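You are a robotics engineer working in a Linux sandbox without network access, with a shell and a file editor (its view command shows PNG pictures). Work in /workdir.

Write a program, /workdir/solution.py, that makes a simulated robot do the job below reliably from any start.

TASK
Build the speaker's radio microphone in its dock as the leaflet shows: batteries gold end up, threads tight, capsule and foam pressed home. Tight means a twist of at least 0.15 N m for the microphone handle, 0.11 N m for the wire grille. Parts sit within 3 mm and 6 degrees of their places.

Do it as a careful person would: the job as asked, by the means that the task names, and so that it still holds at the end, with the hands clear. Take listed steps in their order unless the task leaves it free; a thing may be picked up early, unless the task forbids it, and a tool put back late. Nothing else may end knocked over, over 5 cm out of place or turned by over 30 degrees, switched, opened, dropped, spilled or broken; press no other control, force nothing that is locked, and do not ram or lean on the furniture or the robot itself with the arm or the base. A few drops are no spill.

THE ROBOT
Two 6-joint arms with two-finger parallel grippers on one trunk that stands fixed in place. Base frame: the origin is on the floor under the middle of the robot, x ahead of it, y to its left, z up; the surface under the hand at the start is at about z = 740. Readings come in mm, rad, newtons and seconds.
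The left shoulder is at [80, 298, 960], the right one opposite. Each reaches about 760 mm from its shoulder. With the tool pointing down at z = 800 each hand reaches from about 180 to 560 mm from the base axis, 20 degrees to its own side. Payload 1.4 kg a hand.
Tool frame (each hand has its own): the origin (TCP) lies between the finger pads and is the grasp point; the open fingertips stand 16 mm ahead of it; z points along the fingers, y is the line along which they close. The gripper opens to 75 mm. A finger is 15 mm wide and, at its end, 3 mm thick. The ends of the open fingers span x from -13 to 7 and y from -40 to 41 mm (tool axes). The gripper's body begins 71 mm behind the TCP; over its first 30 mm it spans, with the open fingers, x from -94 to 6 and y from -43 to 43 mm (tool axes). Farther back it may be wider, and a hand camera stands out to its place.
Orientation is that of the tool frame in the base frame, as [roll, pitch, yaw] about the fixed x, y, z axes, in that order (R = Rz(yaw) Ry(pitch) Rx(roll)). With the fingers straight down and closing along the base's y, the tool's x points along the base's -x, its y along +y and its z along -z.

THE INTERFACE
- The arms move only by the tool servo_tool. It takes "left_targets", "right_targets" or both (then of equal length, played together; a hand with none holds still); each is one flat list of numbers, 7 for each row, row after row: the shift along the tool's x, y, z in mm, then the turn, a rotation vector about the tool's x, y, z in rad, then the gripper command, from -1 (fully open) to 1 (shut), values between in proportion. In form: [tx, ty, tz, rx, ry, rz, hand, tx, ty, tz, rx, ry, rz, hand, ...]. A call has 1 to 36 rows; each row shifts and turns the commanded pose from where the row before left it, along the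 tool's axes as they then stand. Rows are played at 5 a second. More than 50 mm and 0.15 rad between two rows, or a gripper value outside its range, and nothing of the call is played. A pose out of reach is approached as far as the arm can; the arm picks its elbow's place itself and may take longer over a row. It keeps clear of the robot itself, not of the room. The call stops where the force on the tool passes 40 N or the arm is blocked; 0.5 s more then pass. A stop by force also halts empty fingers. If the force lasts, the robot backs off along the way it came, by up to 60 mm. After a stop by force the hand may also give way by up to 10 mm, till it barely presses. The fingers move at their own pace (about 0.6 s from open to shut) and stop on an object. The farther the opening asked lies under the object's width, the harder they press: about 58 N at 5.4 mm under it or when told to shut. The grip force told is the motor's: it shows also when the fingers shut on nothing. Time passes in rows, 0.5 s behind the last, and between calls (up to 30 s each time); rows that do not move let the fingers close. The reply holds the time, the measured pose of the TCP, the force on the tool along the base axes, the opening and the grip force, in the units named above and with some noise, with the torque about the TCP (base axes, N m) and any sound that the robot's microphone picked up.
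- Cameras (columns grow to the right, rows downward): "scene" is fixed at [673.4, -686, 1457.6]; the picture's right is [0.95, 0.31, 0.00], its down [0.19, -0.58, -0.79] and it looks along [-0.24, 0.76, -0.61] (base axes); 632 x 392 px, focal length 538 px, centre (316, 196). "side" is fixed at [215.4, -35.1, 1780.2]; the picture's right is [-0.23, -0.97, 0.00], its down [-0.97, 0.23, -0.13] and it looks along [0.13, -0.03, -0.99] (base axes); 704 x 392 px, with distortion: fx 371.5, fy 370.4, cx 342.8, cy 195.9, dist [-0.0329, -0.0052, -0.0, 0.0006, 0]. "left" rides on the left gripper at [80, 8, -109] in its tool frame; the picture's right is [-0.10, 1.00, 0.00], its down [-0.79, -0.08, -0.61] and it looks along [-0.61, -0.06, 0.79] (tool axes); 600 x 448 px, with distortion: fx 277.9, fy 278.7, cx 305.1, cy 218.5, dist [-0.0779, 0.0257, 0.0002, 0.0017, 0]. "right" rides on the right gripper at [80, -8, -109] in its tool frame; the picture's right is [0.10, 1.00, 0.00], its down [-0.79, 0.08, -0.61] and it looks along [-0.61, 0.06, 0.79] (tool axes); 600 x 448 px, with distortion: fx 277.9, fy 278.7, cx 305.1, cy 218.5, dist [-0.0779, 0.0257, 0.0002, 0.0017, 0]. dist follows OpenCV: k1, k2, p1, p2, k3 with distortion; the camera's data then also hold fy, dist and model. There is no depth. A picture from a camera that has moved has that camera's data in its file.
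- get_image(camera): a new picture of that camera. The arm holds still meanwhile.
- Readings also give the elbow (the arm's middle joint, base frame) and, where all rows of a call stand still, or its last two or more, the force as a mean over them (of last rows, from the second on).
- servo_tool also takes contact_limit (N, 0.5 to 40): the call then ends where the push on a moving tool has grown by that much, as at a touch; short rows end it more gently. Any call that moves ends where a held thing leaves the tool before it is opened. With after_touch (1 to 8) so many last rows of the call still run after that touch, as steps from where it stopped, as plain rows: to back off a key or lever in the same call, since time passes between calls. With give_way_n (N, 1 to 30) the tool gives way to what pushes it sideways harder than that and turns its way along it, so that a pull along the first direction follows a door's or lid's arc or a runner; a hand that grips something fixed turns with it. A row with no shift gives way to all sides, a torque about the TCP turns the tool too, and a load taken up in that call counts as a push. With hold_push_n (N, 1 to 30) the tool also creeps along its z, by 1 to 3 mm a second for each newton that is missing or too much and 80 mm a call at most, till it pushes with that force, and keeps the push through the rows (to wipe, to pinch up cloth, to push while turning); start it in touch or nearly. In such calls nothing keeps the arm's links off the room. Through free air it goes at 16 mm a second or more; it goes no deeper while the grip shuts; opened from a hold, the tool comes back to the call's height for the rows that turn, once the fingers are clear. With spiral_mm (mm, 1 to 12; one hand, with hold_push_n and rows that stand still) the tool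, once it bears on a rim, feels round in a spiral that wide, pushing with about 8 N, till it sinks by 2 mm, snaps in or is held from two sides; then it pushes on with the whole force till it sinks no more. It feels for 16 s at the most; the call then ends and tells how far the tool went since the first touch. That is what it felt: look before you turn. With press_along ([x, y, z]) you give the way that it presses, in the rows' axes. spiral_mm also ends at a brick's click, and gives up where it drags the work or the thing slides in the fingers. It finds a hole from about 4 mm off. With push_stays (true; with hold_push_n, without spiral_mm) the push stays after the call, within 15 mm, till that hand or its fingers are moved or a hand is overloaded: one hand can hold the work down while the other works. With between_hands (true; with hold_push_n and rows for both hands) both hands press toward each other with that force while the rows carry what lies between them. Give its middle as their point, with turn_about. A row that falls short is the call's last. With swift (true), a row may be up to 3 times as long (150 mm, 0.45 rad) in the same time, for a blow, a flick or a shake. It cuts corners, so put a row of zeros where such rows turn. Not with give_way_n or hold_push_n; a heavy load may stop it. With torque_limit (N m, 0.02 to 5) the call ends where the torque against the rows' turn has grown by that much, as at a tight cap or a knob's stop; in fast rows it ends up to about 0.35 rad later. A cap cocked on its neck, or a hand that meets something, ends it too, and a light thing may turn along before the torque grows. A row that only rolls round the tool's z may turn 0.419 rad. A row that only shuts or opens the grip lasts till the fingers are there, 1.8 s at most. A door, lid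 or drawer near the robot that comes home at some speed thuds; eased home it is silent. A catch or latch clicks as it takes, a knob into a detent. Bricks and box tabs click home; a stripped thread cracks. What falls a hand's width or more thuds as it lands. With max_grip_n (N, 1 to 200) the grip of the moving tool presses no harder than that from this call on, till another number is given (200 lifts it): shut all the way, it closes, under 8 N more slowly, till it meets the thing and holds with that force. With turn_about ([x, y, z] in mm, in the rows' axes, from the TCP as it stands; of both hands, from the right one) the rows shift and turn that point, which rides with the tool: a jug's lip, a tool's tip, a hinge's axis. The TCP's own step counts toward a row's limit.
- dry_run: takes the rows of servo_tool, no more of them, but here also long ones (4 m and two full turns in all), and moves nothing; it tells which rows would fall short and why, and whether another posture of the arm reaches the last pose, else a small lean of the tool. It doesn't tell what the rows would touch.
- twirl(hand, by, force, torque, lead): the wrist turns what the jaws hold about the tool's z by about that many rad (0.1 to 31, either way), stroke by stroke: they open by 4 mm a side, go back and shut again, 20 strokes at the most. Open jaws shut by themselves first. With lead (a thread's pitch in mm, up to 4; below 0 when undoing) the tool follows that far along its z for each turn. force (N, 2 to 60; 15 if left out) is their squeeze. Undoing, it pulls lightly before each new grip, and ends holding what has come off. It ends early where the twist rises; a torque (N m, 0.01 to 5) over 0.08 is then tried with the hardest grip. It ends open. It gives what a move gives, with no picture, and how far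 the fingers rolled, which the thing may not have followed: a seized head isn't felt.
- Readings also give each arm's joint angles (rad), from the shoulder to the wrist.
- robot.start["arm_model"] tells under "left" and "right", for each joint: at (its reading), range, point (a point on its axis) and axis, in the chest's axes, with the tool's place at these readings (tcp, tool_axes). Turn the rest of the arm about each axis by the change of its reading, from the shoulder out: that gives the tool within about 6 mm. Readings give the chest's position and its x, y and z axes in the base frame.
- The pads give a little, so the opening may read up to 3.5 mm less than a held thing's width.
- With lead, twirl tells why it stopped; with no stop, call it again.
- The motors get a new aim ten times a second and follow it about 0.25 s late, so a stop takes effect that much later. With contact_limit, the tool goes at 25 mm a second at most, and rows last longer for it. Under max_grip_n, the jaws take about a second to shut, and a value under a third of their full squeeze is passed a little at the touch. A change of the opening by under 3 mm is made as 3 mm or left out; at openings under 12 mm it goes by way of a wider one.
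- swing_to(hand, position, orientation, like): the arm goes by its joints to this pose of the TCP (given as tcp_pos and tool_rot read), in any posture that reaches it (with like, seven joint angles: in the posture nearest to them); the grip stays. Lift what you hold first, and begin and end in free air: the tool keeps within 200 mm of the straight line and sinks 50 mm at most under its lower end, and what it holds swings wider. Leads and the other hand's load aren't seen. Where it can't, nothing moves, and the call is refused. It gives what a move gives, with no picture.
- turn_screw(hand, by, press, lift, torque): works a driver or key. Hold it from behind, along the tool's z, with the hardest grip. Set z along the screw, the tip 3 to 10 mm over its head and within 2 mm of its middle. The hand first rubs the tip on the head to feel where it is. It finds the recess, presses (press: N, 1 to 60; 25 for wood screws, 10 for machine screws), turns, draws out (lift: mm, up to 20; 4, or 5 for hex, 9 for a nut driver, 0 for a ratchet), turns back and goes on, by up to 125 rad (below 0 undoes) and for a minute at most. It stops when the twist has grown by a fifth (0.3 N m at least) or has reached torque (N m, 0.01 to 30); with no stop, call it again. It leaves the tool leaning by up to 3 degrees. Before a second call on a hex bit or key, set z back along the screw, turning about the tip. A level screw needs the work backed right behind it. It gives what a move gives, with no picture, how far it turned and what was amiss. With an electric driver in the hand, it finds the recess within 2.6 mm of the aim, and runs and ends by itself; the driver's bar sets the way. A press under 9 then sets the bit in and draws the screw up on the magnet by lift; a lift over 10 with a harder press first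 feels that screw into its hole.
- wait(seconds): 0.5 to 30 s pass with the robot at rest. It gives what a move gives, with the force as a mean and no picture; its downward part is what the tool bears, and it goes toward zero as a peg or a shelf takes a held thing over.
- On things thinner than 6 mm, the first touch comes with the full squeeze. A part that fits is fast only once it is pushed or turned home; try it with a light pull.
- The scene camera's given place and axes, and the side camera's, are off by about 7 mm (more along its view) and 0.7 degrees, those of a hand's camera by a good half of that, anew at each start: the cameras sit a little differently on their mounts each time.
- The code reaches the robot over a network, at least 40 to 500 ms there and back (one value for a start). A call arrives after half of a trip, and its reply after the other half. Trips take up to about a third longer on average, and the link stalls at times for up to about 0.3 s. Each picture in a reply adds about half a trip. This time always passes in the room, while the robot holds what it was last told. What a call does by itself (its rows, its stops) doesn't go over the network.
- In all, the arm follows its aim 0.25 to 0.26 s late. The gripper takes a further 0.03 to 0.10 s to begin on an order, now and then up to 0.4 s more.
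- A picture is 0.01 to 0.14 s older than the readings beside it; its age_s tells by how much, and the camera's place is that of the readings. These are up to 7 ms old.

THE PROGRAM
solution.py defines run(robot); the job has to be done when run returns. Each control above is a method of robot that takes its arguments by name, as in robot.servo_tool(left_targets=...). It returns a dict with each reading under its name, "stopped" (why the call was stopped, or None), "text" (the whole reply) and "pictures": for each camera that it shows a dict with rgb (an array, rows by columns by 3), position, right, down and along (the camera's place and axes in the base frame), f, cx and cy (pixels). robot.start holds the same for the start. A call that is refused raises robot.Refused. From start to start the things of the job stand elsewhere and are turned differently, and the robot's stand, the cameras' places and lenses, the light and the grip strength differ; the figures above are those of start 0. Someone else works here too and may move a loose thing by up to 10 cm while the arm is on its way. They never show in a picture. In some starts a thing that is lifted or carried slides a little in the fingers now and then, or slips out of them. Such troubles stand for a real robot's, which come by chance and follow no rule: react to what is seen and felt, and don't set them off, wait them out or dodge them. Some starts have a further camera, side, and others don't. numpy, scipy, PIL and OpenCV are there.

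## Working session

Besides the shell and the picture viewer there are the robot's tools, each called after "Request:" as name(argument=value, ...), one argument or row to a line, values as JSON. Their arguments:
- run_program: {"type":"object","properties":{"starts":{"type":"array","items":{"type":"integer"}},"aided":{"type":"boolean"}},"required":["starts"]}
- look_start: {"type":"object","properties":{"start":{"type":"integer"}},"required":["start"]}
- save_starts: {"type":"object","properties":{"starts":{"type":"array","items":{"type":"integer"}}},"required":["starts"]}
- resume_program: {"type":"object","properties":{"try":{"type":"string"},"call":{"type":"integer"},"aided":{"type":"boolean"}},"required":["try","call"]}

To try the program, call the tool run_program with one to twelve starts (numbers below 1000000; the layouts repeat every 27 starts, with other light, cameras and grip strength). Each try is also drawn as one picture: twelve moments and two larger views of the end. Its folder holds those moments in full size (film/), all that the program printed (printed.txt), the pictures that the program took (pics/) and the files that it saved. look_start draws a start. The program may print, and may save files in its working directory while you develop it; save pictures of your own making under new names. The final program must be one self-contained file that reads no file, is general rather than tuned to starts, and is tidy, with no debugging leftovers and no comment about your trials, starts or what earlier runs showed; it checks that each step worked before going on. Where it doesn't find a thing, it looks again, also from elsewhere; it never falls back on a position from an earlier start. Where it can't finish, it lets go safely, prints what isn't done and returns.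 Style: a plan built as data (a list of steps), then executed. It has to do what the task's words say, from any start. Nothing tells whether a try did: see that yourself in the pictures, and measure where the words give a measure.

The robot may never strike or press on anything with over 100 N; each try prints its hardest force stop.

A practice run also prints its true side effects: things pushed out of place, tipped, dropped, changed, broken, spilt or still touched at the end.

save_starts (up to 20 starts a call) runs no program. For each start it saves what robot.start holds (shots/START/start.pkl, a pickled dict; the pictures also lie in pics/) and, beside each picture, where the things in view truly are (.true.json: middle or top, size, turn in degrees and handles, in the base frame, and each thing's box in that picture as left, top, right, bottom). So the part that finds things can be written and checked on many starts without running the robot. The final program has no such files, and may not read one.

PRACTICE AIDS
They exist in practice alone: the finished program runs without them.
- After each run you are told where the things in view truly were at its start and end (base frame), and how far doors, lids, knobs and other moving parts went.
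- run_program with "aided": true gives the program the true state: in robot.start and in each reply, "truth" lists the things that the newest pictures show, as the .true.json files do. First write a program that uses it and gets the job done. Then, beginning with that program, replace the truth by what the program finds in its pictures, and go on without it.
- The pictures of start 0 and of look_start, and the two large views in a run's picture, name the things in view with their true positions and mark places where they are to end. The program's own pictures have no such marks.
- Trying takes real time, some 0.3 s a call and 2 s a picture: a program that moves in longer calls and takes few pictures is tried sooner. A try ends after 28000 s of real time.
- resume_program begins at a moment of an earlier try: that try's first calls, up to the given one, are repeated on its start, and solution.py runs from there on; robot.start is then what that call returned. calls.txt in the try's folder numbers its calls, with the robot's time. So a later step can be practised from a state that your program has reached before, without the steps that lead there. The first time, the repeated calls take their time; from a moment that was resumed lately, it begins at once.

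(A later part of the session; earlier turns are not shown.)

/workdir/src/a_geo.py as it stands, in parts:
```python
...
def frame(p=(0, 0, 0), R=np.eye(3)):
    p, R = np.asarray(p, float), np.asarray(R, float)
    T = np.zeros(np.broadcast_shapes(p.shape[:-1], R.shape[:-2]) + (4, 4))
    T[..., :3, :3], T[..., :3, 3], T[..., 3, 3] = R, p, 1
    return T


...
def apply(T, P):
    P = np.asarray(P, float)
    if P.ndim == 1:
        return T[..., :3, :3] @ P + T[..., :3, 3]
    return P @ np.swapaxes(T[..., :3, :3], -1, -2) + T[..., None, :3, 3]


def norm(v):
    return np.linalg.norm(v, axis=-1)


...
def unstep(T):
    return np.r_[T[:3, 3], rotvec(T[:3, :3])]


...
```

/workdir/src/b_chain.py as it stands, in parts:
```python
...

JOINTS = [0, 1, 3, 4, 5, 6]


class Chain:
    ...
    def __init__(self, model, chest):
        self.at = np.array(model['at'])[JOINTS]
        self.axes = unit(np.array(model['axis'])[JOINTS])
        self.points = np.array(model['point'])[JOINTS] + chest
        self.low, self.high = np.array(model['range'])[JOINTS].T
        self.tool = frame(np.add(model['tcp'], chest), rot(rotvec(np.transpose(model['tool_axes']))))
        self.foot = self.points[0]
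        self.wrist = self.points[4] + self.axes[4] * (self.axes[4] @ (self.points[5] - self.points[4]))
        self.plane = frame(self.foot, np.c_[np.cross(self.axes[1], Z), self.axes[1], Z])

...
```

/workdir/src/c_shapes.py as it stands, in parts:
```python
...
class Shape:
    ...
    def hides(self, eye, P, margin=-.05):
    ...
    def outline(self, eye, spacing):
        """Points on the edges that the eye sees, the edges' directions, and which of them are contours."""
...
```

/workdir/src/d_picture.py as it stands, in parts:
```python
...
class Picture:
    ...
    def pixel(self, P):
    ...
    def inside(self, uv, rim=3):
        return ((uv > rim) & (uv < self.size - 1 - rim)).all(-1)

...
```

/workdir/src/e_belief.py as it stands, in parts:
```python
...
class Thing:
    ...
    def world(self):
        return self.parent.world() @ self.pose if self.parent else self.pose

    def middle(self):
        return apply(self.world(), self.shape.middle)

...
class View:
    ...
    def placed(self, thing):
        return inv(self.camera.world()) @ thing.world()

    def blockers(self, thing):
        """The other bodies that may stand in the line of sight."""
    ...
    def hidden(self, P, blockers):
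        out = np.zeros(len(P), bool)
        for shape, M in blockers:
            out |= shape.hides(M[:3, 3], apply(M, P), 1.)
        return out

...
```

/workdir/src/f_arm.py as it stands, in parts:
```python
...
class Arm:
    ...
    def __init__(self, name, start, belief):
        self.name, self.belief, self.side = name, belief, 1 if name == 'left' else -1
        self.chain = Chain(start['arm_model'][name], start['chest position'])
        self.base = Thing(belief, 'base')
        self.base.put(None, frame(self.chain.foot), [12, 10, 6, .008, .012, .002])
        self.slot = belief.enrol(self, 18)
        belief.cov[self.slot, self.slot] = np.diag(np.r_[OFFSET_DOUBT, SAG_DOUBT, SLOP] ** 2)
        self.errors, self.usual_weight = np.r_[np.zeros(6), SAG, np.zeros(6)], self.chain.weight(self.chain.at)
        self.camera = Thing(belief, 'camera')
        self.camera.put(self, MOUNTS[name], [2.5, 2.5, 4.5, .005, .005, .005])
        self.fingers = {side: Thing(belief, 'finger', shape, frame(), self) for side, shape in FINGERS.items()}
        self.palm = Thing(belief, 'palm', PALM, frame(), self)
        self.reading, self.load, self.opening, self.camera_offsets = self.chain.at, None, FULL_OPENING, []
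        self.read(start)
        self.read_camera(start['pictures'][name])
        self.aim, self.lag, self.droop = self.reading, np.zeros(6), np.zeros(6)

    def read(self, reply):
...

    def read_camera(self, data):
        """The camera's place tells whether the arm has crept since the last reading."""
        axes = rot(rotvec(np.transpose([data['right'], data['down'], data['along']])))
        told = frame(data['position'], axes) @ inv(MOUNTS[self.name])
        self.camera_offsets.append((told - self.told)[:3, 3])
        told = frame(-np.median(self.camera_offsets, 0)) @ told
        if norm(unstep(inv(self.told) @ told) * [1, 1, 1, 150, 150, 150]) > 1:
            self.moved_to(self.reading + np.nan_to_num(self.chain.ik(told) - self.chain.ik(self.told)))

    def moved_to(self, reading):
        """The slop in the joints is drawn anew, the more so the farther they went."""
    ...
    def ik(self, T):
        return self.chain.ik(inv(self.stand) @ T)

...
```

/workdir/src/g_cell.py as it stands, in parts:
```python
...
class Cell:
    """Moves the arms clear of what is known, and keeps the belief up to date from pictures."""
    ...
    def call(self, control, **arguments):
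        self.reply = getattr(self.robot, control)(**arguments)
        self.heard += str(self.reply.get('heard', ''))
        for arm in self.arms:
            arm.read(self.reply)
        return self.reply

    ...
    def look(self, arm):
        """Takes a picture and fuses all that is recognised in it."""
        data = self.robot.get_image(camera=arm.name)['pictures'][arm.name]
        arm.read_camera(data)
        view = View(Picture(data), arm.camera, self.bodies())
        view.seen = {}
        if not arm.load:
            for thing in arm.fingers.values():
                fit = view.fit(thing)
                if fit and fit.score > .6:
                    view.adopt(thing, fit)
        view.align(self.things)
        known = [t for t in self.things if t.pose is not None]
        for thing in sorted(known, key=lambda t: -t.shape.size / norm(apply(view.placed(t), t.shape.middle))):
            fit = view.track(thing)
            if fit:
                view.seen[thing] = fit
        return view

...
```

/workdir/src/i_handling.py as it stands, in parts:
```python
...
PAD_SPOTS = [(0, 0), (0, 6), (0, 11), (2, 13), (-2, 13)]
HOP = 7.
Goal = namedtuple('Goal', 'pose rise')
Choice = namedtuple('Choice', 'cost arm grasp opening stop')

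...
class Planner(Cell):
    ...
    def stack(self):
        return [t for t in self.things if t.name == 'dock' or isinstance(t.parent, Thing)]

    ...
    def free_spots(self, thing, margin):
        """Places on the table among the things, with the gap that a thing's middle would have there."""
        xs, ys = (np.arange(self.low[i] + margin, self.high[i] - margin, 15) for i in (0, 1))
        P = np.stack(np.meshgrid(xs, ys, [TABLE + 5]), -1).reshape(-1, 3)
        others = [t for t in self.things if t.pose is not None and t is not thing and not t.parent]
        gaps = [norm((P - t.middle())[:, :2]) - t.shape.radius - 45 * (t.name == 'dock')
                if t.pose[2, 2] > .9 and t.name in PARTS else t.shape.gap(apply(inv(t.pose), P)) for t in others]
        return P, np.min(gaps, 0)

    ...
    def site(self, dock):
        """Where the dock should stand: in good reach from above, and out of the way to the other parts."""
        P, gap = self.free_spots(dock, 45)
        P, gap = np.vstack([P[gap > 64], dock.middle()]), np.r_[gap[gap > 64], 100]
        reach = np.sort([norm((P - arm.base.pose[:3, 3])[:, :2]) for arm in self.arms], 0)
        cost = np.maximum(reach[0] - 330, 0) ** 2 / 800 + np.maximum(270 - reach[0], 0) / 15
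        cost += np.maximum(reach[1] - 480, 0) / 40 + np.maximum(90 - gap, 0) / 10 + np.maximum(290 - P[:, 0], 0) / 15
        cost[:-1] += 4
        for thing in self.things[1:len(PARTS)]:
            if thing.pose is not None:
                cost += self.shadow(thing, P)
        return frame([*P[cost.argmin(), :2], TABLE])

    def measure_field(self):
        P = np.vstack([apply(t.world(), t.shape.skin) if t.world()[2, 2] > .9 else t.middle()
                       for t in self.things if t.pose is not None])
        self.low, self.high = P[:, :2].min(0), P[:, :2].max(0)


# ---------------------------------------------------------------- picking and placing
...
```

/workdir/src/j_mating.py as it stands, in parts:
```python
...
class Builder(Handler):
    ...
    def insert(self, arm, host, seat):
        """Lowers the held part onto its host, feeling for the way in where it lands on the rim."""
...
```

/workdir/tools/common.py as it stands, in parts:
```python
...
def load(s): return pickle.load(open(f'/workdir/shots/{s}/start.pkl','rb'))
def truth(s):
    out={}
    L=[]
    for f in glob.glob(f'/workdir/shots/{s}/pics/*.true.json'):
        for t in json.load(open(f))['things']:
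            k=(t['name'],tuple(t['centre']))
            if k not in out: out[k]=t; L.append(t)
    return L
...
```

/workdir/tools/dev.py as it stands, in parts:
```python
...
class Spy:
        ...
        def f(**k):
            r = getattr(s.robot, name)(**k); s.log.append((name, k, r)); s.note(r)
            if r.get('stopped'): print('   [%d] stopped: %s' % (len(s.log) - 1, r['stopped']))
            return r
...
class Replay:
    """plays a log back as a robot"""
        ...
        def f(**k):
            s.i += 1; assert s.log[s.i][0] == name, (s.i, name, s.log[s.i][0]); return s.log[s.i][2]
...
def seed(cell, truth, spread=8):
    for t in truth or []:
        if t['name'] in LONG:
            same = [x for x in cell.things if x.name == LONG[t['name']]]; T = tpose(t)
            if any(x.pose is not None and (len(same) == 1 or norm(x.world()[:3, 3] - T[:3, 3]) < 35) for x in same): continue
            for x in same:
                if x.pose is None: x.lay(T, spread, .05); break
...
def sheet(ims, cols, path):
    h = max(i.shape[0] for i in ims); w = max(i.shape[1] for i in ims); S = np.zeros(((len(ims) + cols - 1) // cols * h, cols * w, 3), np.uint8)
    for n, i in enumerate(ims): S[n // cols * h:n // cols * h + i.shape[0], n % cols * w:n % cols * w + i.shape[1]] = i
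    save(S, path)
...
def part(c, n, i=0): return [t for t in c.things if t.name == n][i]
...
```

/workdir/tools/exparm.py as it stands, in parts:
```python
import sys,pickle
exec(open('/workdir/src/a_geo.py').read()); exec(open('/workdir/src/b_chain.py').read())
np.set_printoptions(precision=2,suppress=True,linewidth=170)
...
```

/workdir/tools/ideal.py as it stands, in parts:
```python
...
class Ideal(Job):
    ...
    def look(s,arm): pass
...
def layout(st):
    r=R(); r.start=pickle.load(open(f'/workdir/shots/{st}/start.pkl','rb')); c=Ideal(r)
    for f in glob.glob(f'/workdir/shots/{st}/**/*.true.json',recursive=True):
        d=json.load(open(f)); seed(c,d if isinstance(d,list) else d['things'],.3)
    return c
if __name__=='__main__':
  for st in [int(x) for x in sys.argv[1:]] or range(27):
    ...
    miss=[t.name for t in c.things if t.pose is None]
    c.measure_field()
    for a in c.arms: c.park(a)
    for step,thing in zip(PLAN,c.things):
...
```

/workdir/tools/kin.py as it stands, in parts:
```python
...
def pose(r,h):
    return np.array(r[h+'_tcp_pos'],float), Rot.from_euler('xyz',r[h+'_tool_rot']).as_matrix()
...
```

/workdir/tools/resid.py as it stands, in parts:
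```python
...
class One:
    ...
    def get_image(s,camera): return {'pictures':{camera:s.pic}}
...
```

View /workdir/view/a.png

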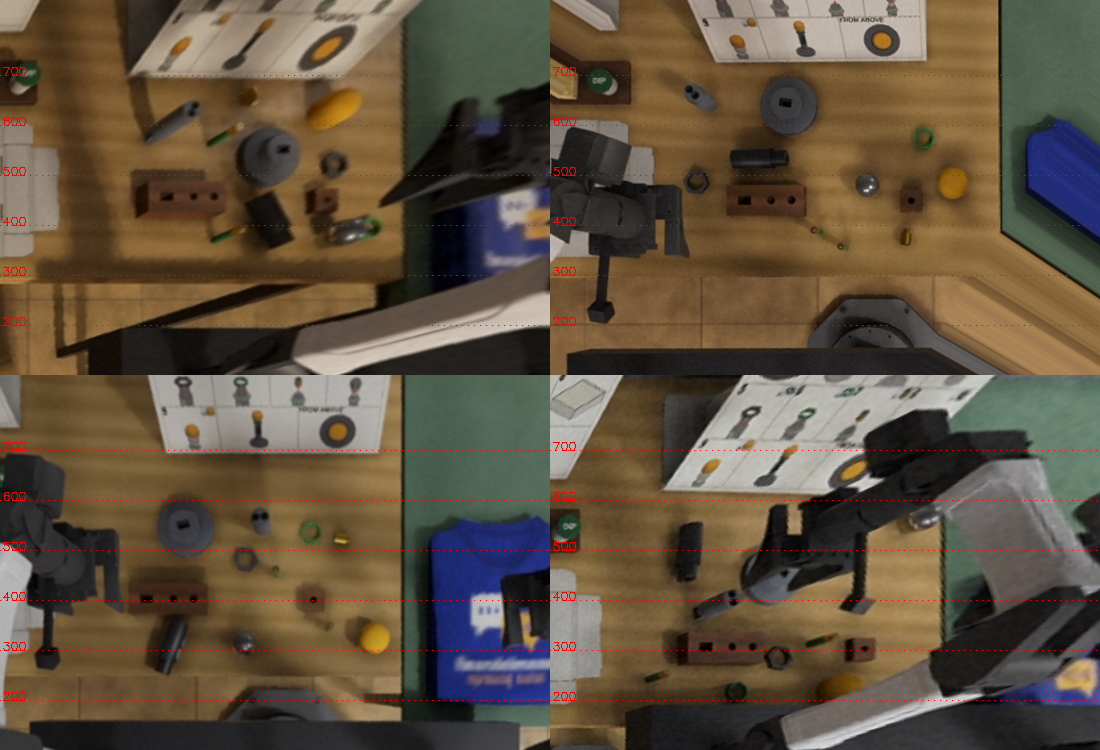

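```bash
cd /workdir
python3 - <<'E'
import re
def sub(f,a,b,n=1):
    s=open(f).read(); assert a in s,(f,a); open(f,'w').write(s.replace(a,b) if n==0 else s.replace(a,b,n))
sub('src/b_chain.py',"JOINTS = [0, 1, 3, 4, 5, 6]\n","JOINTS = [0, 1, 3, 4, 5, 6]\nLEAST_BEND = .52\n")
sub('src/b_chain.py',"        self.tool = frame(np.add","        self.low[2] = LEAST_BEND\n        self.tool = frame(np.add")
sub('src/f_arm.py','''        """The camera's place tells whether the arm has crept since the last reading."""''','''        """Tells from the camera's place whether the arm has crept since the last reading."""''')
sub('src/f_arm.py','''        self.camera_offsets.append((told - self.told)[:3, 3])
        told = frame(-np.median(self.camera_offsets, 0)) @ told
        if norm(unstep(inv(self.told) @ told) * [1, 1, 1, 150, 150, 150]) > 1:
            self.moved_to(self.reading + np.nan_to_num(self.chain.ik(told) - self.chain.ik(self.told)))
''','''        self.camera_offsets.append((told - self.told)[:3, 3])
        told = frame(-np.median(self.camera_offsets, 0)) @ told
        return norm(unstep(inv(self.told) @ told) * [1, 1, 1, 150, 150, 150]) > 1.3
''')
sub('src/f_arm.py','def read_camera','def has_crept')
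sub('src/f_arm.py','self.read_camera(','self.has_crept(')
sub('src/g_cell.py','''        data = self.robot.get_image(camera=arm.name)['pictures'][arm.name]
        arm.read_camera(data)
''','''        for _ in range(4):
            data = self.robot.get_image(camera=arm.name)['pictures'][arm.name]
            if not arm.has_crept(data):
                break
            self.call('wait', seconds=.5)
''')
sub('src/i_handling.py','''        xs, ys = (np.arange(self.low[i] + margin, self.high[i] - margin, 15) for i in (0, 1))''','''        xs = np.arange(self.low[0] + margin / 6, min(self.high[0] - margin, self.low[0] + DEPTH), 12)
        ys = np.arange(self.low[1] + margin, self.high[1] - margin, 12)''')
sub('src/i_handling.py','HOP = 7.\n','HOP = 7.\nDEPTH = 220\n')
sub('src/i_handling.py',"self.free_spots(dock, 45)","self.free_spots(dock, 56)")
sub('src/i_handling.py',"""        self.low, self.high = P[:, :2].min(0), P[:, :2].max(0)
""","""        self.low, self.high = P[:, :2].min(0), P[:, :2].max(0)
        self.low[0] = min(t.middle()[0] for t in self.things if t.pose is not None)
""")
sub('tools/ideal.py',"    c.measure_field()\n","""    h,k=c.things[-2:]
    if h.pose is None: h.lay(frame([0,285,0])@k.pose,.3,.01)
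    if k.pose is None: k.lay(frame([0,-285,0])@h.pose,.3,.01)
    c.measure_field(); c.low[1]=h.pose[1,3]-455; c.high[1]=h.pose[1,3]+215
""")
E
python3 tools/ideal.py 2>&1 | cut -c1-260 | sed 's/>(4[01])//g; s/\[.cell holder.\]//; s/\[.capsule holder.\]//'
```

```text
0 [324. 366.] r272 doc:l1 bar:l2 bat:l1 bat:l1 han:l6>(42) six:l3 cha:l7 cap:l5 gri:l1>(42) foa:l2 4s 
1 [403. 216.] r354 doc:r5 bar:l1 bat:l9>l1 bat:r11>l1 han:l8 six:l12>l3 cha:r10>l3 cap:l8 gri:r8>l1 foa:r9>l1 6s 
2 [384. 366.] r331 doc:l1 bar:l1 bat:l1 bat:l1 han:l3 six:r10>l3 cha:l7 cap:l15>!!the capsule cannot be put there as it is held gri:l1 foa:r9>l1 4s 
3 [ 327. -336.] r270 doc:r1 bar:l9>r1 bat:r1 bat:r2 han:l5>(42) six:l10>r3 cha:l12>r3 cap:r8 gri:r4>(42) foa:r1 5s 
4 [ 307. -186.] r272 doc:l1 bar:l2 bat:l2 bat:r1 han:l5 six:r3 cha:r5 cap:l5 gri:r1 foa:r2 4s 
5 [ 330. -108.] r332 doc:r1 bar:l1 bat:l4 bat:l1 han:r3 six:l4 cha:r5 cap:l5 gri:r1 foa:r1 4s 
6 [372. 316.] r313 doc:l1 bar:l1 bat:l10>l1 bat:l1 han:l12>l4>(42) six:r11>l3 cha:r12>l3 cap:l4 gri:l5>(42) foa:l6 5s 
7 [343. -58.] r373 doc:l1 bar:l1 bat:r1 bat:r1 han:l4 six:r3 cha:r4 cap:l4 gri:r1 foa:r1 6s 
8 [341.  92.] r350 doc:l1 bar:l1 bat:l1 bat:l1 han:l6 six:l3 cha:r12>l3 cap:r13>l4 gri:l1 foa:l3 6s 
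9 [360. -82.] r371 doc:r1 bar:l1 bat:r1 bat:r2 han:l3 six:l4 cha:r3 cap:r10t gri:r1 foa:r1 4s 
10 [425. 305.] r365 doc: bar:l1 bat:l1 bat:l1 han:r6 six:l3 cha:l3 cap:r12>l4 gri:l1 foa:l1 4s 
11 [ 321. -186.] r285 doc:l2 bar:l2 bat:l2 bat:r1 han:l3 six:l7 cha:r7 cap:!!no hand can take the capsule gri:r1 foa:r3 4s 
12 [342. -58.] r372 doc: bar:l1 bat:r1 bat:r1 han:l6 six:l4 cha:l3 cap:r6 gri:r1 foa:r1 4s 
13 [322. 366.] r270 doc:l1 bar:l1 bat:l1 bat:l1 han:r6>(42) six:l3 cha:l4 cap:l7 gri:l2>(42) foa:l6 3s 
14 [ 262. -124.] r268 doc:l1 bar:l1 bat:l1 bat:l1 han:l6 six:l7 cha:l3 cap:l12>l5 gri:r1 foa:r1 6s 
15 [ 265. -136.] r263 doc:l1 bar:l1 bat:l1 bat:r1 han:l6>(42) six:l4 cha:r3 cap:l9 gri:r1>(42) foa:r1 7s 
16 [315. 216.] r269 doc:l1 bar:l1 bat:l2 bat:l1 han:l6 six:l3 cha:r10>l3 cap:l6 gri:l1 foa:r6 4s 
17 [309. 266.] r252 doc:l1 bar:l1 bat:l1 bat:l1 han:l11>l4>(42) six:r11>l3 cha:r10>l3 cap:r7 gri:l2>(42) foa:r8>l1 6s 
18 [352. -82.] r365 doc:r1 bar:l1 bat:l1 bat:l1 han:l11>l7 six:l4 cha:r3 cap:r7 gri:r3 foa:r1 7s 
19 [ 388. -236.] r334 doc:r2 bar:r1 bat:l8>r1 bat:l9>r1 han:l5 six:r7 cha:r3 cap:l5 gri:r9>r1 foa:r1 4s 
20 [ 386. -236.] r333 doc:r1 bar:l9>r1 bat:r1 bat:r1 han:r9 six:r4 cha:l11>r3 cap:r9 gri:r1 foa:r1>!!the right arm has no clear way 6s 
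21 [327.  54.] r363 doc:l1 bar:l2 bat:l1 bat:l1 han:r5 six:!!no hand can take the six-sided ring cha:r3 cap:l12>r7 gri:l1 foa:l1 4s 
22 [ 334. -286.] r275 doc:r1 bar:l8>r1 bat:r1 bat:r1 han:r3>(42) six:l10>r3 cha:r4 cap:r7 gri:r1>(42) foa:r1 4s 
23 [ 306. -108.] r312 doc:r1 bar:r1 bat:r1 bat:l1 han:l3 six:l3 cha:r3 cap:r4 gri:r1 foa:r1 4s 
24 [238.  -2.] r347 doc: bar:l1 bat:r1 bat:r1 han:r4 six:l3 cha:r4 cap:r11t gri:r2 foa:r1 5s 
25 [ 365. -286.] r306 doc:l5 bar:l12>r4 bat:r1 bat:r1 han:r5>(42) six:l10>r3 cha:r3 cap:r4 gri:r1>(42) foa:r1 4s 
26 [322. 366.] r271 doc:l1 bar:l1 bat:l2 bat:l1 han:l4>(42) six:l3 cha:l3 cap:l5 gri:l1>(42) foa:l1 3s 
```

```bash
cd /workdir && cat > /tmp/v.py <<'E'
exec(open('/workdir/tools/ideal.py').read().split("if __name__")[0])
ims=[]
for st,n in ((11,'capsule'),(21,'six-sided ring'),(9,'capsule'),(24,'capsule')):
    c=layout(st); t=part(c,n); im=np.full((400,400,3),255,np.uint8); m=t.middle()
    for x in c.things:
        if x.pose is not None:
            P=apply(x.world(),x.shape.points); uv=np.c_[200-(P[:,1]-m[1])*1.6,200-(P[:,0]-m[0])*1.6].astype(np.int32)
            cv2.polylines(im,[cv2.convexHull(uv)],True,(255,0,0) if x is t else (0,0,0)); cv2.putText(im,x.name[:7],tuple(uv.mean(0).astype(int)-[20,0]),0,.4,(0,0,255))
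    cv2.putText(im,'%d %s'%(st,m.round()),(2,12),0,.4,(0,0,0)); ims.append(im)
sheet(ims,4,'view/a.png')
E
python3 /tmp/v.py
```

```text
(no output)
```

View /workdir/view/a.png

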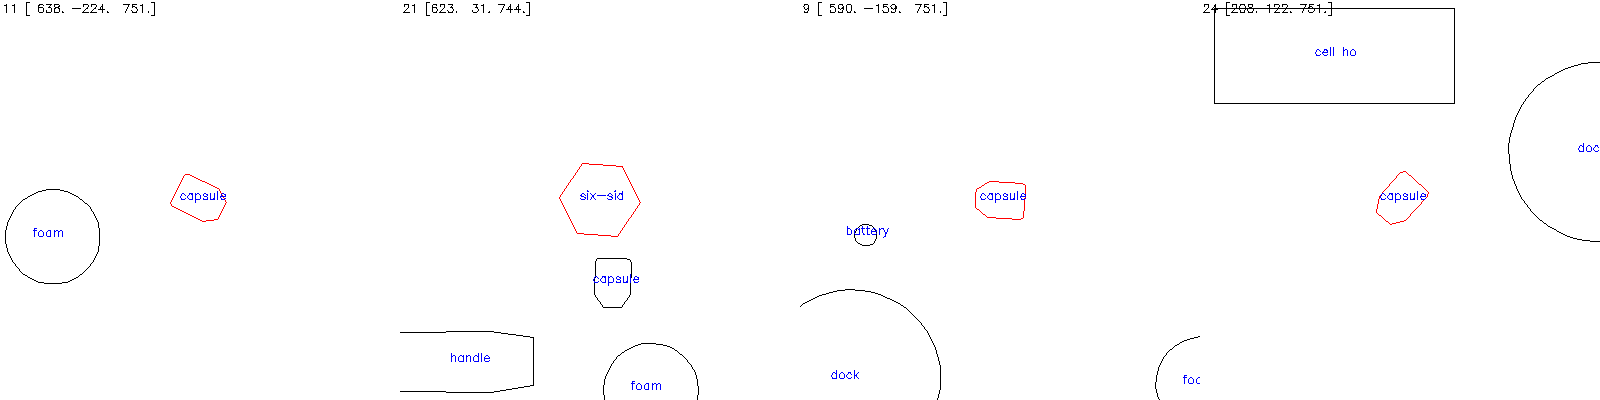

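```bash
cd /workdir && cat > tools/colours.py <<'E'
exec(open('/workdir/tools/dev.py').read())
sys.path.insert(0,'tools'); from common import truth
class One:
    def __init__(s,start): s.start=start
    def get_image(s,camera): return {'pictures':{camera:s.start['pictures'][camera]}}
def cover(v,t):
    M=v.placed(t); o=v.outline(t.shape,M,[]); pic=v.picture
    lo,hi=o.pixels.min(0).astype(int),o.pixels.max(0).astype(int)
    uv=np.stack(np.meshgrid(np.arange(lo[0],hi[0]+1),np.arange(lo[1],hi[1]+1)),-1).reshape(-1,2)
    uv=uv[np.random.permutation(len(uv))[:500]].astype(float)
    c=apply(M,t.shape.middle); R=pic.ray(uv); I=inv(M)
    ok=t.shape.hides(I[:3,3],apply(I,R*c[2]*2),-1.2)&~v.hidden(R*c[2],v.blockers(t))
    u=uv[ok].astype(int); return pic.rgb[u[:,1],u[:,0]]
def table(v,c):
    P=np.stack(np.meshgrid(np.arange(c.low[0],c.high[0],6),np.arange(c.low[1],c.high[1],6),[740.]),-1).reshape(-1,3)
    Q=apply(inv(v.camera.world()),P); uv=v.picture.pixel(Q); ok=v.picture.inside(uv)&(Q[:,2]>50)&(norm(Q[:,:2])<1.5*Q[:,2])
    C=inv(v.camera.world()); ok&=~v.hidden(Q,[(b.shape,inv(C@b.world())) for b in v.bodies if b.pose is not None])
    u=uv[ok].astype(int); return v.picture.rgb[u[:,1],u[:,0]]
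out=[]
def add(tag,c,v):
    c.measure_field(); tb=table(v,c)
    if len(tb)>200: out.append(dict(tag=tag,table=tb,things={t.name:cover(v,t) for t,f in v.seen.items() if f.score>.62 and f.share>.5}))
for st in range(40):
    R=One(pickle.load(open(f'shots/{st}/start.pkl','rb'))); c=Cell(R); seed(c,truth(st),.5)
    for a in c.arms: v=c.look(a); add((st,a.name),c,v)
for st in (0,1,3,4):
    R=Replay(f'runs/025_start{st}/log.pkl'); c=Cell(R); seed(c,truth(st),.5)
    for i,(n,k,r) in enumerate(R.log[1:29],1):
        if n=='get_image': R.i=i-1; a=c.arms[k['camera']=='right']; a.has_crept=lambda d:False; add((st,a.name),c,c.look(a))
        else: [a.read(r) for a in c.arms]
pickle.dump(out,open('view/colours.pkl','wb'))
E
python3 tools/colours.py && cat > /tmp/p.py <<'E'
import pickle,numpy as np,cv2
D=pickle.load(open('view/colours.pkl','rb'))
np.set_printoptions(precision=2,suppress=True,linewidth=200)
def feat(rgb):
    L=np.log(rgb.astype(float)+8); return np.c_[L[:,0]-L[:,1],L[:,1]-L[:,2],L.mean(1)]
T=np.array([np.median(feat(d['table']),0) for d in D]); print(len(D),'table',np.percentile(T,[0,5,50,95,100],0).T)
names=sorted({n for d in D for n in d['things']})+['table']
ims=[]
for n in names:
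    F=np.vstack([feat(d['things'][n] if n!='table' else d['table'][::10])-t for d,t in zip(D,T) if n in d['things'] or n=='table'])
    M=np.array([np.median(feat(d['things'][n]),0)-t for d,t in zip(D,T) if n in d['things'] and len(d['things'][n])>10]+[[0,0,0]]*(n=='table'))
    print('%-15s'%n,len(M),np.percentile(M,[2,50,98],0).T.tolist().__repr__() if 0 else np.percentile(M,[2,50,98],0).T.ravel())
    col=[]
    for (i,j,ri,rj) in ((0,1,(-1.2,.6),(-1,1.6)),(2,1,(-2.2,.9),(-1,1.6))):
        H=np.histogram2d(F[:,j],F[:,i],(60,60),(rj,ri))[0][::-1]; im=cv2.applyColorMap((255*(H/H.max())**.4).astype(np.uint8),cv2.COLORMAP_INFERNO); im=cv2.resize(im,(240,240),interpolation=0)
        cv2.drawMarker(im,(int(-ri[0]/(ri[1]-ri[0])*240),int(240+rj[0]/(rj[1]-rj[0])*240)),(0,255,0),0,14); cv2.putText(im,n,(2,14),0,.5,(255,255,255)); col.append(im)
    ims.append(np.vstack(col))
cv2.imwrite('view/a.png',np.vstack([np.hstack(ims[:6]),np.hstack(ims[6:12])]))
E
python3 /tmp/p.py
```

```text
('runs/025_start3', 'left')
7 7 q [-0.1   0.01  1.82  1.31] err [0.1 0.3 0.1 1.8] dC [1 4 9] [ 1.5  2.8 -1.7] base [ 6. -0.  0.] 0.0
4 4 q [-0.11  0.08  1.76  0.84] err [0.3 0.3 0.1 2.1] dC [-5  0  3] [ 1.5  3.2 -1. ] base [ 6. -0.  0.] 0.0
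8 9 q [0.23 0.19 1.71 0.76] err [0.4 0.2 0.1 2. ] dC [-2  8  5] [ 3.2  1.7 -0.4] base [ 7. -0.  1.] 0.0
11 11 q [0.71 0.39 1.5  0.8 ] err [ 0.4  0.4 -0.1  2.2] dC [-2  9  3] [ 3.9  0.7 -0.8] base [ 8. -3.  1.] 0.0
10 10 q [0.89 0.44 1.37 1.29] err [0.3 0.3 0.  2.1] dC [ 7  8 10] [ 3.8 -0.5 -1.7] base [11. -4.  1.] 0.0
9 9 q [0.41 0.02 1.84 1.28] err [0.4 0.4 0.2 1.9] dC [-2  4  5] [ 3.   1.4 -2.1] base [11. -4.  1.] 0.0
4 4 q [0.42 0.65 1.53 0.4 ] err [ 0.5  0.4 -0.1  2.7] dC [-5  5  3] [ 3.5  1.8 -0.6] base [12. -5.  0.] 0.0
3 4 q [0.42 0.66 1.53 0.39] err [ 0.5  0.5 -0.2  2.9] dC [-5  5  2] [ 3.5  2.  -0.6] base [13. -5. -1.] 0.0
3 5 q [0.82 1.18 0.52 1.22] err [ 0.4  0.5 -0.4  3.1] dC [9 9 2] [ 3.8 -0.8 -1.3] base [10. -2. -2.] 2.0
3 5 q [0.82 1.23 0.44 1.26] err [ 0.3  0.5 -0.9  3.6] dC [ 8 10  1] [ 3.8 -0.7 -1.5] base [ 5.  0. -3.] 0.0
3 5 q [0.82 1.25 0.4  1.28] err [ 0.2  0.7 -1.2  4.4] dC [ 6 13 -1] [ 4.4 -0.2 -1.6] base [ 2.  2. -4.] 10.0
2 5 q [0.82 1.32 0.24 1.32] err [ 0.2 -0.  -2.6  4.2] dC [ 8 11  7] [ 2.8 -1.7 -1.5] base [-3.  3. -6.] 11.0
3 5 q [0.82 1.36 0.22 1.4 ] err [ 0.  -0.8 -3.7  3.6] dC [14  4 26] [-0.6 -4.6 -1.6] base [-7.  3. -7.] 1.0
3 5 q [0.81 1.27 0.38 1.29] err [ 0.4  0.9 -2.2  5.1] dC [ 3 12 -2] [ 4.6 -0.3 -1.6] base [-5.  4. -7.] 26.0
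4 5 q [0.81 1.27 0.4  1.27] err [ 0.4  0.5 -2.6  4.8] dC [ 4 11  1] [ 3.7 -0.8 -1.5] base [-6.  4. -7.] 0.0
3 5 q [0.82 1.2  0.41 1.31] err [ 0.1  0.5 -2.6  4.5] dC [ 6 12  1] [ 3.7 -0.9 -1.1] base [-6.  4. -7.] 15.0
3 4 q [1.23 1.02 1.19 1.15] err [ 0.1  0.3 -2.4  4. ] dC [ 7 -9  9] [ 3.4 -1.5 -2.2] base [-0.  7. -8.] 0.0
2 3 q [1.23 1.02 1.19 1.15] err [ 0.1  0.3 -2.3  3.8] dC [ 7 -8  7] [ 3.4 -1.3 -2.3] base [ 1.  8. -8.] 0.0
2 3 q [ 0.93  0.44  1.97 -0.4 ] err [ 0.4  0.3 -1.8  3.9] dC [ 0 11 -7] [4.1 0.  1.1] base [ 0.  8. -7.] 0.0
2 4 q [ 0.93  0.47  1.97 -0.44] err [ 0.4  0.2 -1.8  4. ] dC [ 1 11 -7] [4.  0.1 0.9] base [-0.  8. -6.] 0.0
('runs/006_start22', 'right')
7 8 q [0.11 0.87 1.03 1.23] err [ 0.2  0.4 -0.   3.2] dC [14 -7  0] [1.2 3.8 3.9] base [12. -0.  3.] 2.0
9 10 q [0.88 0.71 1.19 1.46] err [-0.5  0.7  0.2  3. ] dC [ 19 -13   3] [-1.5  4.7  3.4] base [14.  1.  1.] 0.0
11 11 q [-0.17  0.21  1.92  0.7 ] err [-0.3 -0.2  0.4  3.6] dC [14  5 -2] [0.4 2.1 4.1] base [15.  1. -1.] 3.0
6 7 q [0.51 1.09 0.56 1.19] err [-0.4  2.1  0.5  6.1] dC [  8 -14 -17] [-4.2  8.2  4.4] base [ 2. -5. -4.] 7.0
4 6 q [0.51 1.12 0.56 1.22] err [-0.4  0.8 -0.5  4.2] dC [ 15 -11 -10] [-1.4  4.9  5.1] base [ 3. -5. -4.] 0.0
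5 6 q [0.51 1.15 0.52 1.22] err [-0.7  0.3 -1.3  5.2] dC [ 14 -13  -4] [-1.8  4.4  4.4] base [ 2. -6. -6.] 0.0
0 7 q [0.71 0.24 2.15 0.  ] err [-0.4 -0.1 -1.3  5.3] dC [ 15 -10  -1] [-4.9  3.5  3.8] base [ 2. -6. -6.] 7.0
9 9 q [0.48 0.85 1.09 1.3 ] err [-0.6  0.4 -2.2  4.9] dC [ 13 -12  -1] [0.5 3.3 3.9] base [ 2. -5. -7.] 0.0
7 8 q [0.96 0.77 1.04 1.41] err [-0.8  0.5 -1.7  4.6] dC [24 -2 -4] [-3.2  4.9  3.4] base [ 1. -4. -7.] 0.0
6 7 q [0.95 0.87 1.1  1.32] err [-0.7  0.6 -2.   5. ] dC [21 -9 -2] [-1.6  3.6  3.7] base [ 3. -3. -8.] 0.0
6 7 q [0.94 0.87 1.09 1.33] err [-0.8  0.5 -2.3  5.2] dC [21 -9 -2] [-1.5  3.6  3.7] base [ 3. -3. -9.] 0.0
7 8 q [0.93 0.87 1.07 1.35] err [-0.8  0.5 -2.2  5.2] dC [21 -9 -2] [-1.4  3.6  3.7] base [ 2. -3. -9.] 0.0
9 9 q [ 0.38 -0.43  2.71  0.3 ] err [-0.7 -0.6 -1.6  5.9] dC [13  2 -4] [-1.5  1.1  3.8] base [  4.  -4. -11.] 0.0
10 11 q [0.84 0.41 1.5  1.21] err [-1.   0.  -2.1  5.4] dC [22 -7  0] [-1.7  3.8  3.9] base [  2.  -3. -10.] 0.0
7 8 q [1.   0.52 1.55 1.2 ] err [-1.  -0.1 -1.9  5.4] dC [22  1 -6] [-2.7  4.6  3.5] base [  1.  -4. -11.] 0.0
5 5 q [1.24 0.37 1.95 0.62] err [-0.9 -0.3 -1.2  5.7] dC [19  3 -8] [-5.1  2.6  4. ] base [  2.  -4. -10.] 0.0
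4 5 q [1.22 0.35 1.97 0.6 ] err [-0.7 -0.3 -1.3  5.8] dC [18  4 -8] [-5.   2.6  4.4] base [  2.  -4. -10.] 0.0
5 5 q [1.22 0.31 1.99 0.6 ] err [-0.7 -0.3 -1.2  5.7] dC [18  4 -8] [-5.   2.4  4.4] base [  3.  -4. -10.] 0.0
4 5 q [0.8  0.79 1.13 1.05] err [-0.8  0.1 -2.1  5.9] dC [ 19 -13  -4] [-1.8  2.7  4.4] base [  3.  -3. -10.] 0.0
6 7 q [0.81 0.84 1.16 1.45] err [-0.8  0.1 -1.8  5.2] dC [19  0 -6] [-0.7  4.5  3. ] base [  3.  -3. -10.] 0.0
('runs/025_start0', 'right')
6 6 q [-0.11  0.    1.81  1.32] err [0.5 0.2 0.1 1.9] dC [  7 -11   2] [1.4 2.1 6. ] base [5. 2. 1.] 0.0
2 2 q [-0.1   0.09  1.76  0.83] err [0.6 0.3 0.1 2.4] dC [ -1 -10   1] [-1.4  3.5  5.7] base [6. 2. 1.] 0.0
10 10 q [0.24 0.18 1.74 0.73] err [0.2 0.2 0.2 2.5] dC [ 14 -11  -1] [-2.8  1.1  5.5] base [ 9.  1. -0.] 0.0
9 9 q [0.71 0.36 1.5  0.81] err [0.  0.7 0.2 2.7] dC [ 10 -18  -3] [-5.   1.7  5.8] base [12.  3. -0.] 2.0
10 10 q [0.91 0.43 1.35 1.3 ] err [-0.2  0.9  0.4  2.3] dC [ 22 -10  -1] [-2.8  1.9  6. ] base [14.  2. -1.] 0.0
10 10 q [0.43 0.02 1.83 1.27] err [-0.2  0.2  0.6  2. ] dC [  3 -14   0] [-0.9  2.4  6.3] base [15.  3. -2.] 0.0
10 10 q [0.76 1.27 0.37 1.32] err [-0.6  1.9 -1.5  4.6] dC [  6   4 -32] [-5.8  5.6  6. ] base [-15. -22.  -3.] 18.0Traceback (most recent call last):
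  File "/workdir/tools/colours.py", line 25, in <module>
    for a in c.arms: v=c.look(a); add((st,a.name),c,v)
                                  ~~~^^^^^^^^^^^^^^^^^
  File "/workdir/tools/colours.py", line 21, in add
    c.measure_field(); tb=table(v,c)
    ^^^^^^^^^^^^^^^
AttributeError: 'Cell' object has no attribute 'measure_field'
```

View /workdir/view/a.png

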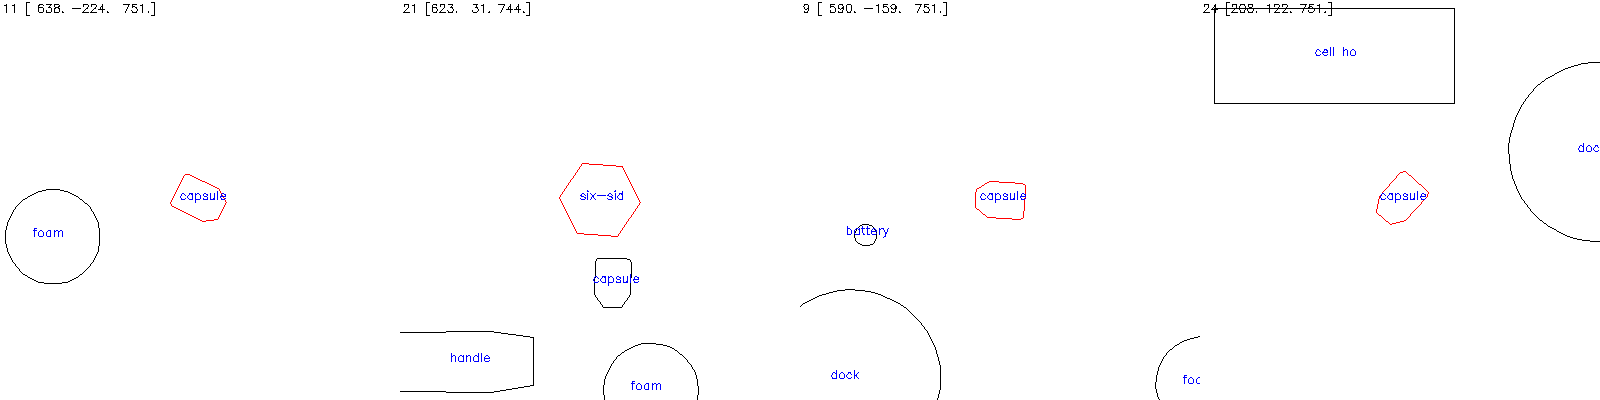

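```bash
cd /workdir && sed -i 's/c=Cell(R)/c=Planner(R)/' tools/colours.py && cat > tools/colplot.py <<'E'
import pickle,numpy as np,cv2
D=pickle.load(open('view/colours.pkl','rb'))
np.set_printoptions(precision=2,suppress=True,linewidth=200)
def feat(rgb):
    L=np.log(rgb.astype(float)+8); return np.c_[L[:,0]-L[:,1],L[:,1]-L[:,2],L.mean(1)]
T=np.array([np.median(feat(d['table']),0) for d in D]); print(len(D),'table',np.percentile(T,[0,5,50,95,100],0).T)
names=sorted({n for d in D for n in d['things']})+['table']
ims=[]
for n in names:
    F=np.vstack([feat(d['things'][n] if n!='table' else d['table'][::10])-t for d,t in zip(D,T) if n in d['things'] or n=='table'])
    M=np.array([np.median(feat(d['things'][n]),0)-t for d,t in zip(D,T) if n in d['things'] and len(d['things'][n])>10]+[[0,0,0]]*(n=='table'))
    print('%-15s'%n,len(M),np.percentile(M,[2,50,98],0).T.ravel())
    col=[]
    for (i,j,ri,rj) in ((0,1,(-1.2,.6),(-1,1.6)),(2,1,(-2.2,.9),(-1,1.6))):
        H=np.histogram2d(F[:,j],F[:,i],(60,60),(rj,ri))[0][::-1]; im=cv2.applyColorMap((255*(H/H.max())**.4).astype(np.uint8),cv2.COLORMAP_INFERNO); im=cv2.resize(im,(240,240),interpolation=0)
        cv2.drawMarker(im,(int(-ri[0]/(ri[1]-ri[0])*240),int(240+rj[0]/(rj[1]-rj[0])*240)),(0,255,0),0,14); cv2.putText(im,n,(2,14),0,.5,(255,255,255)); col.append(im)
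    ims.append(np.vstack(col))
cv2.imwrite('view/a.png',np.vstack([np.hstack(ims[:6]),np.hstack(ims[6:12])]))
E
python3 tools/colours.py 2>&1 | tail -5 && python3 tools/colplot.py
```

```text
128 table [[0.11 0.18 0.22 0.28 0.31]
 [0.3  0.38 0.46 0.53 0.57]
 [4.07 4.32 4.56 4.78 4.91]]
barrel          69 [-0.25 -0.21 -0.16 -0.54 -0.51 -0.37 -0.78 -0.28  0.08]
battery         99 [-0.81 -0.33  0.01  0.15  0.2   0.35 -1.22 -0.7  -0.39]
capsule         86 [ 0.02  0.09  0.21  0.18  0.65  0.84 -1.01 -0.68 -0.11]
capsule holder  78 [ 0.1   0.15  0.19 -0.21 -0.12 -0.04 -0.65 -0.43 -0.23]
cell holder     41 [ 0.12  0.17  0.2  -0.16 -0.09 -0.06 -0.84 -0.64 -0.43]
channel ring    79 [-1.19 -0.97 -0.71  0.13  0.21  0.37 -1.12 -0.64 -0.27]
dock            103 [-0.26 -0.24 -0.22 -0.56 -0.53 -0.44 -0.48 -0.06  0.14]
foam            74 [ 0.04  0.11  0.2   0.84  0.92  1.03 -0.73 -0.1   0.13]
grille          82 [-0.2  -0.17 -0.12 -0.48 -0.43 -0.33 -0.69 -0.33 -0.12]
handle          68 [-0.21 -0.18 -0.15 -0.52 -0.46 -0.4  -1.29 -0.95 -0.53]
six-sided ring  83 [-0.24 -0.21 -0.17 -0.51 -0.47 -0.38 -1.01 -0.56 -0.22]
table           1 [0. 0. 0. 0. 0. 0. 0. 0. 0.]
```

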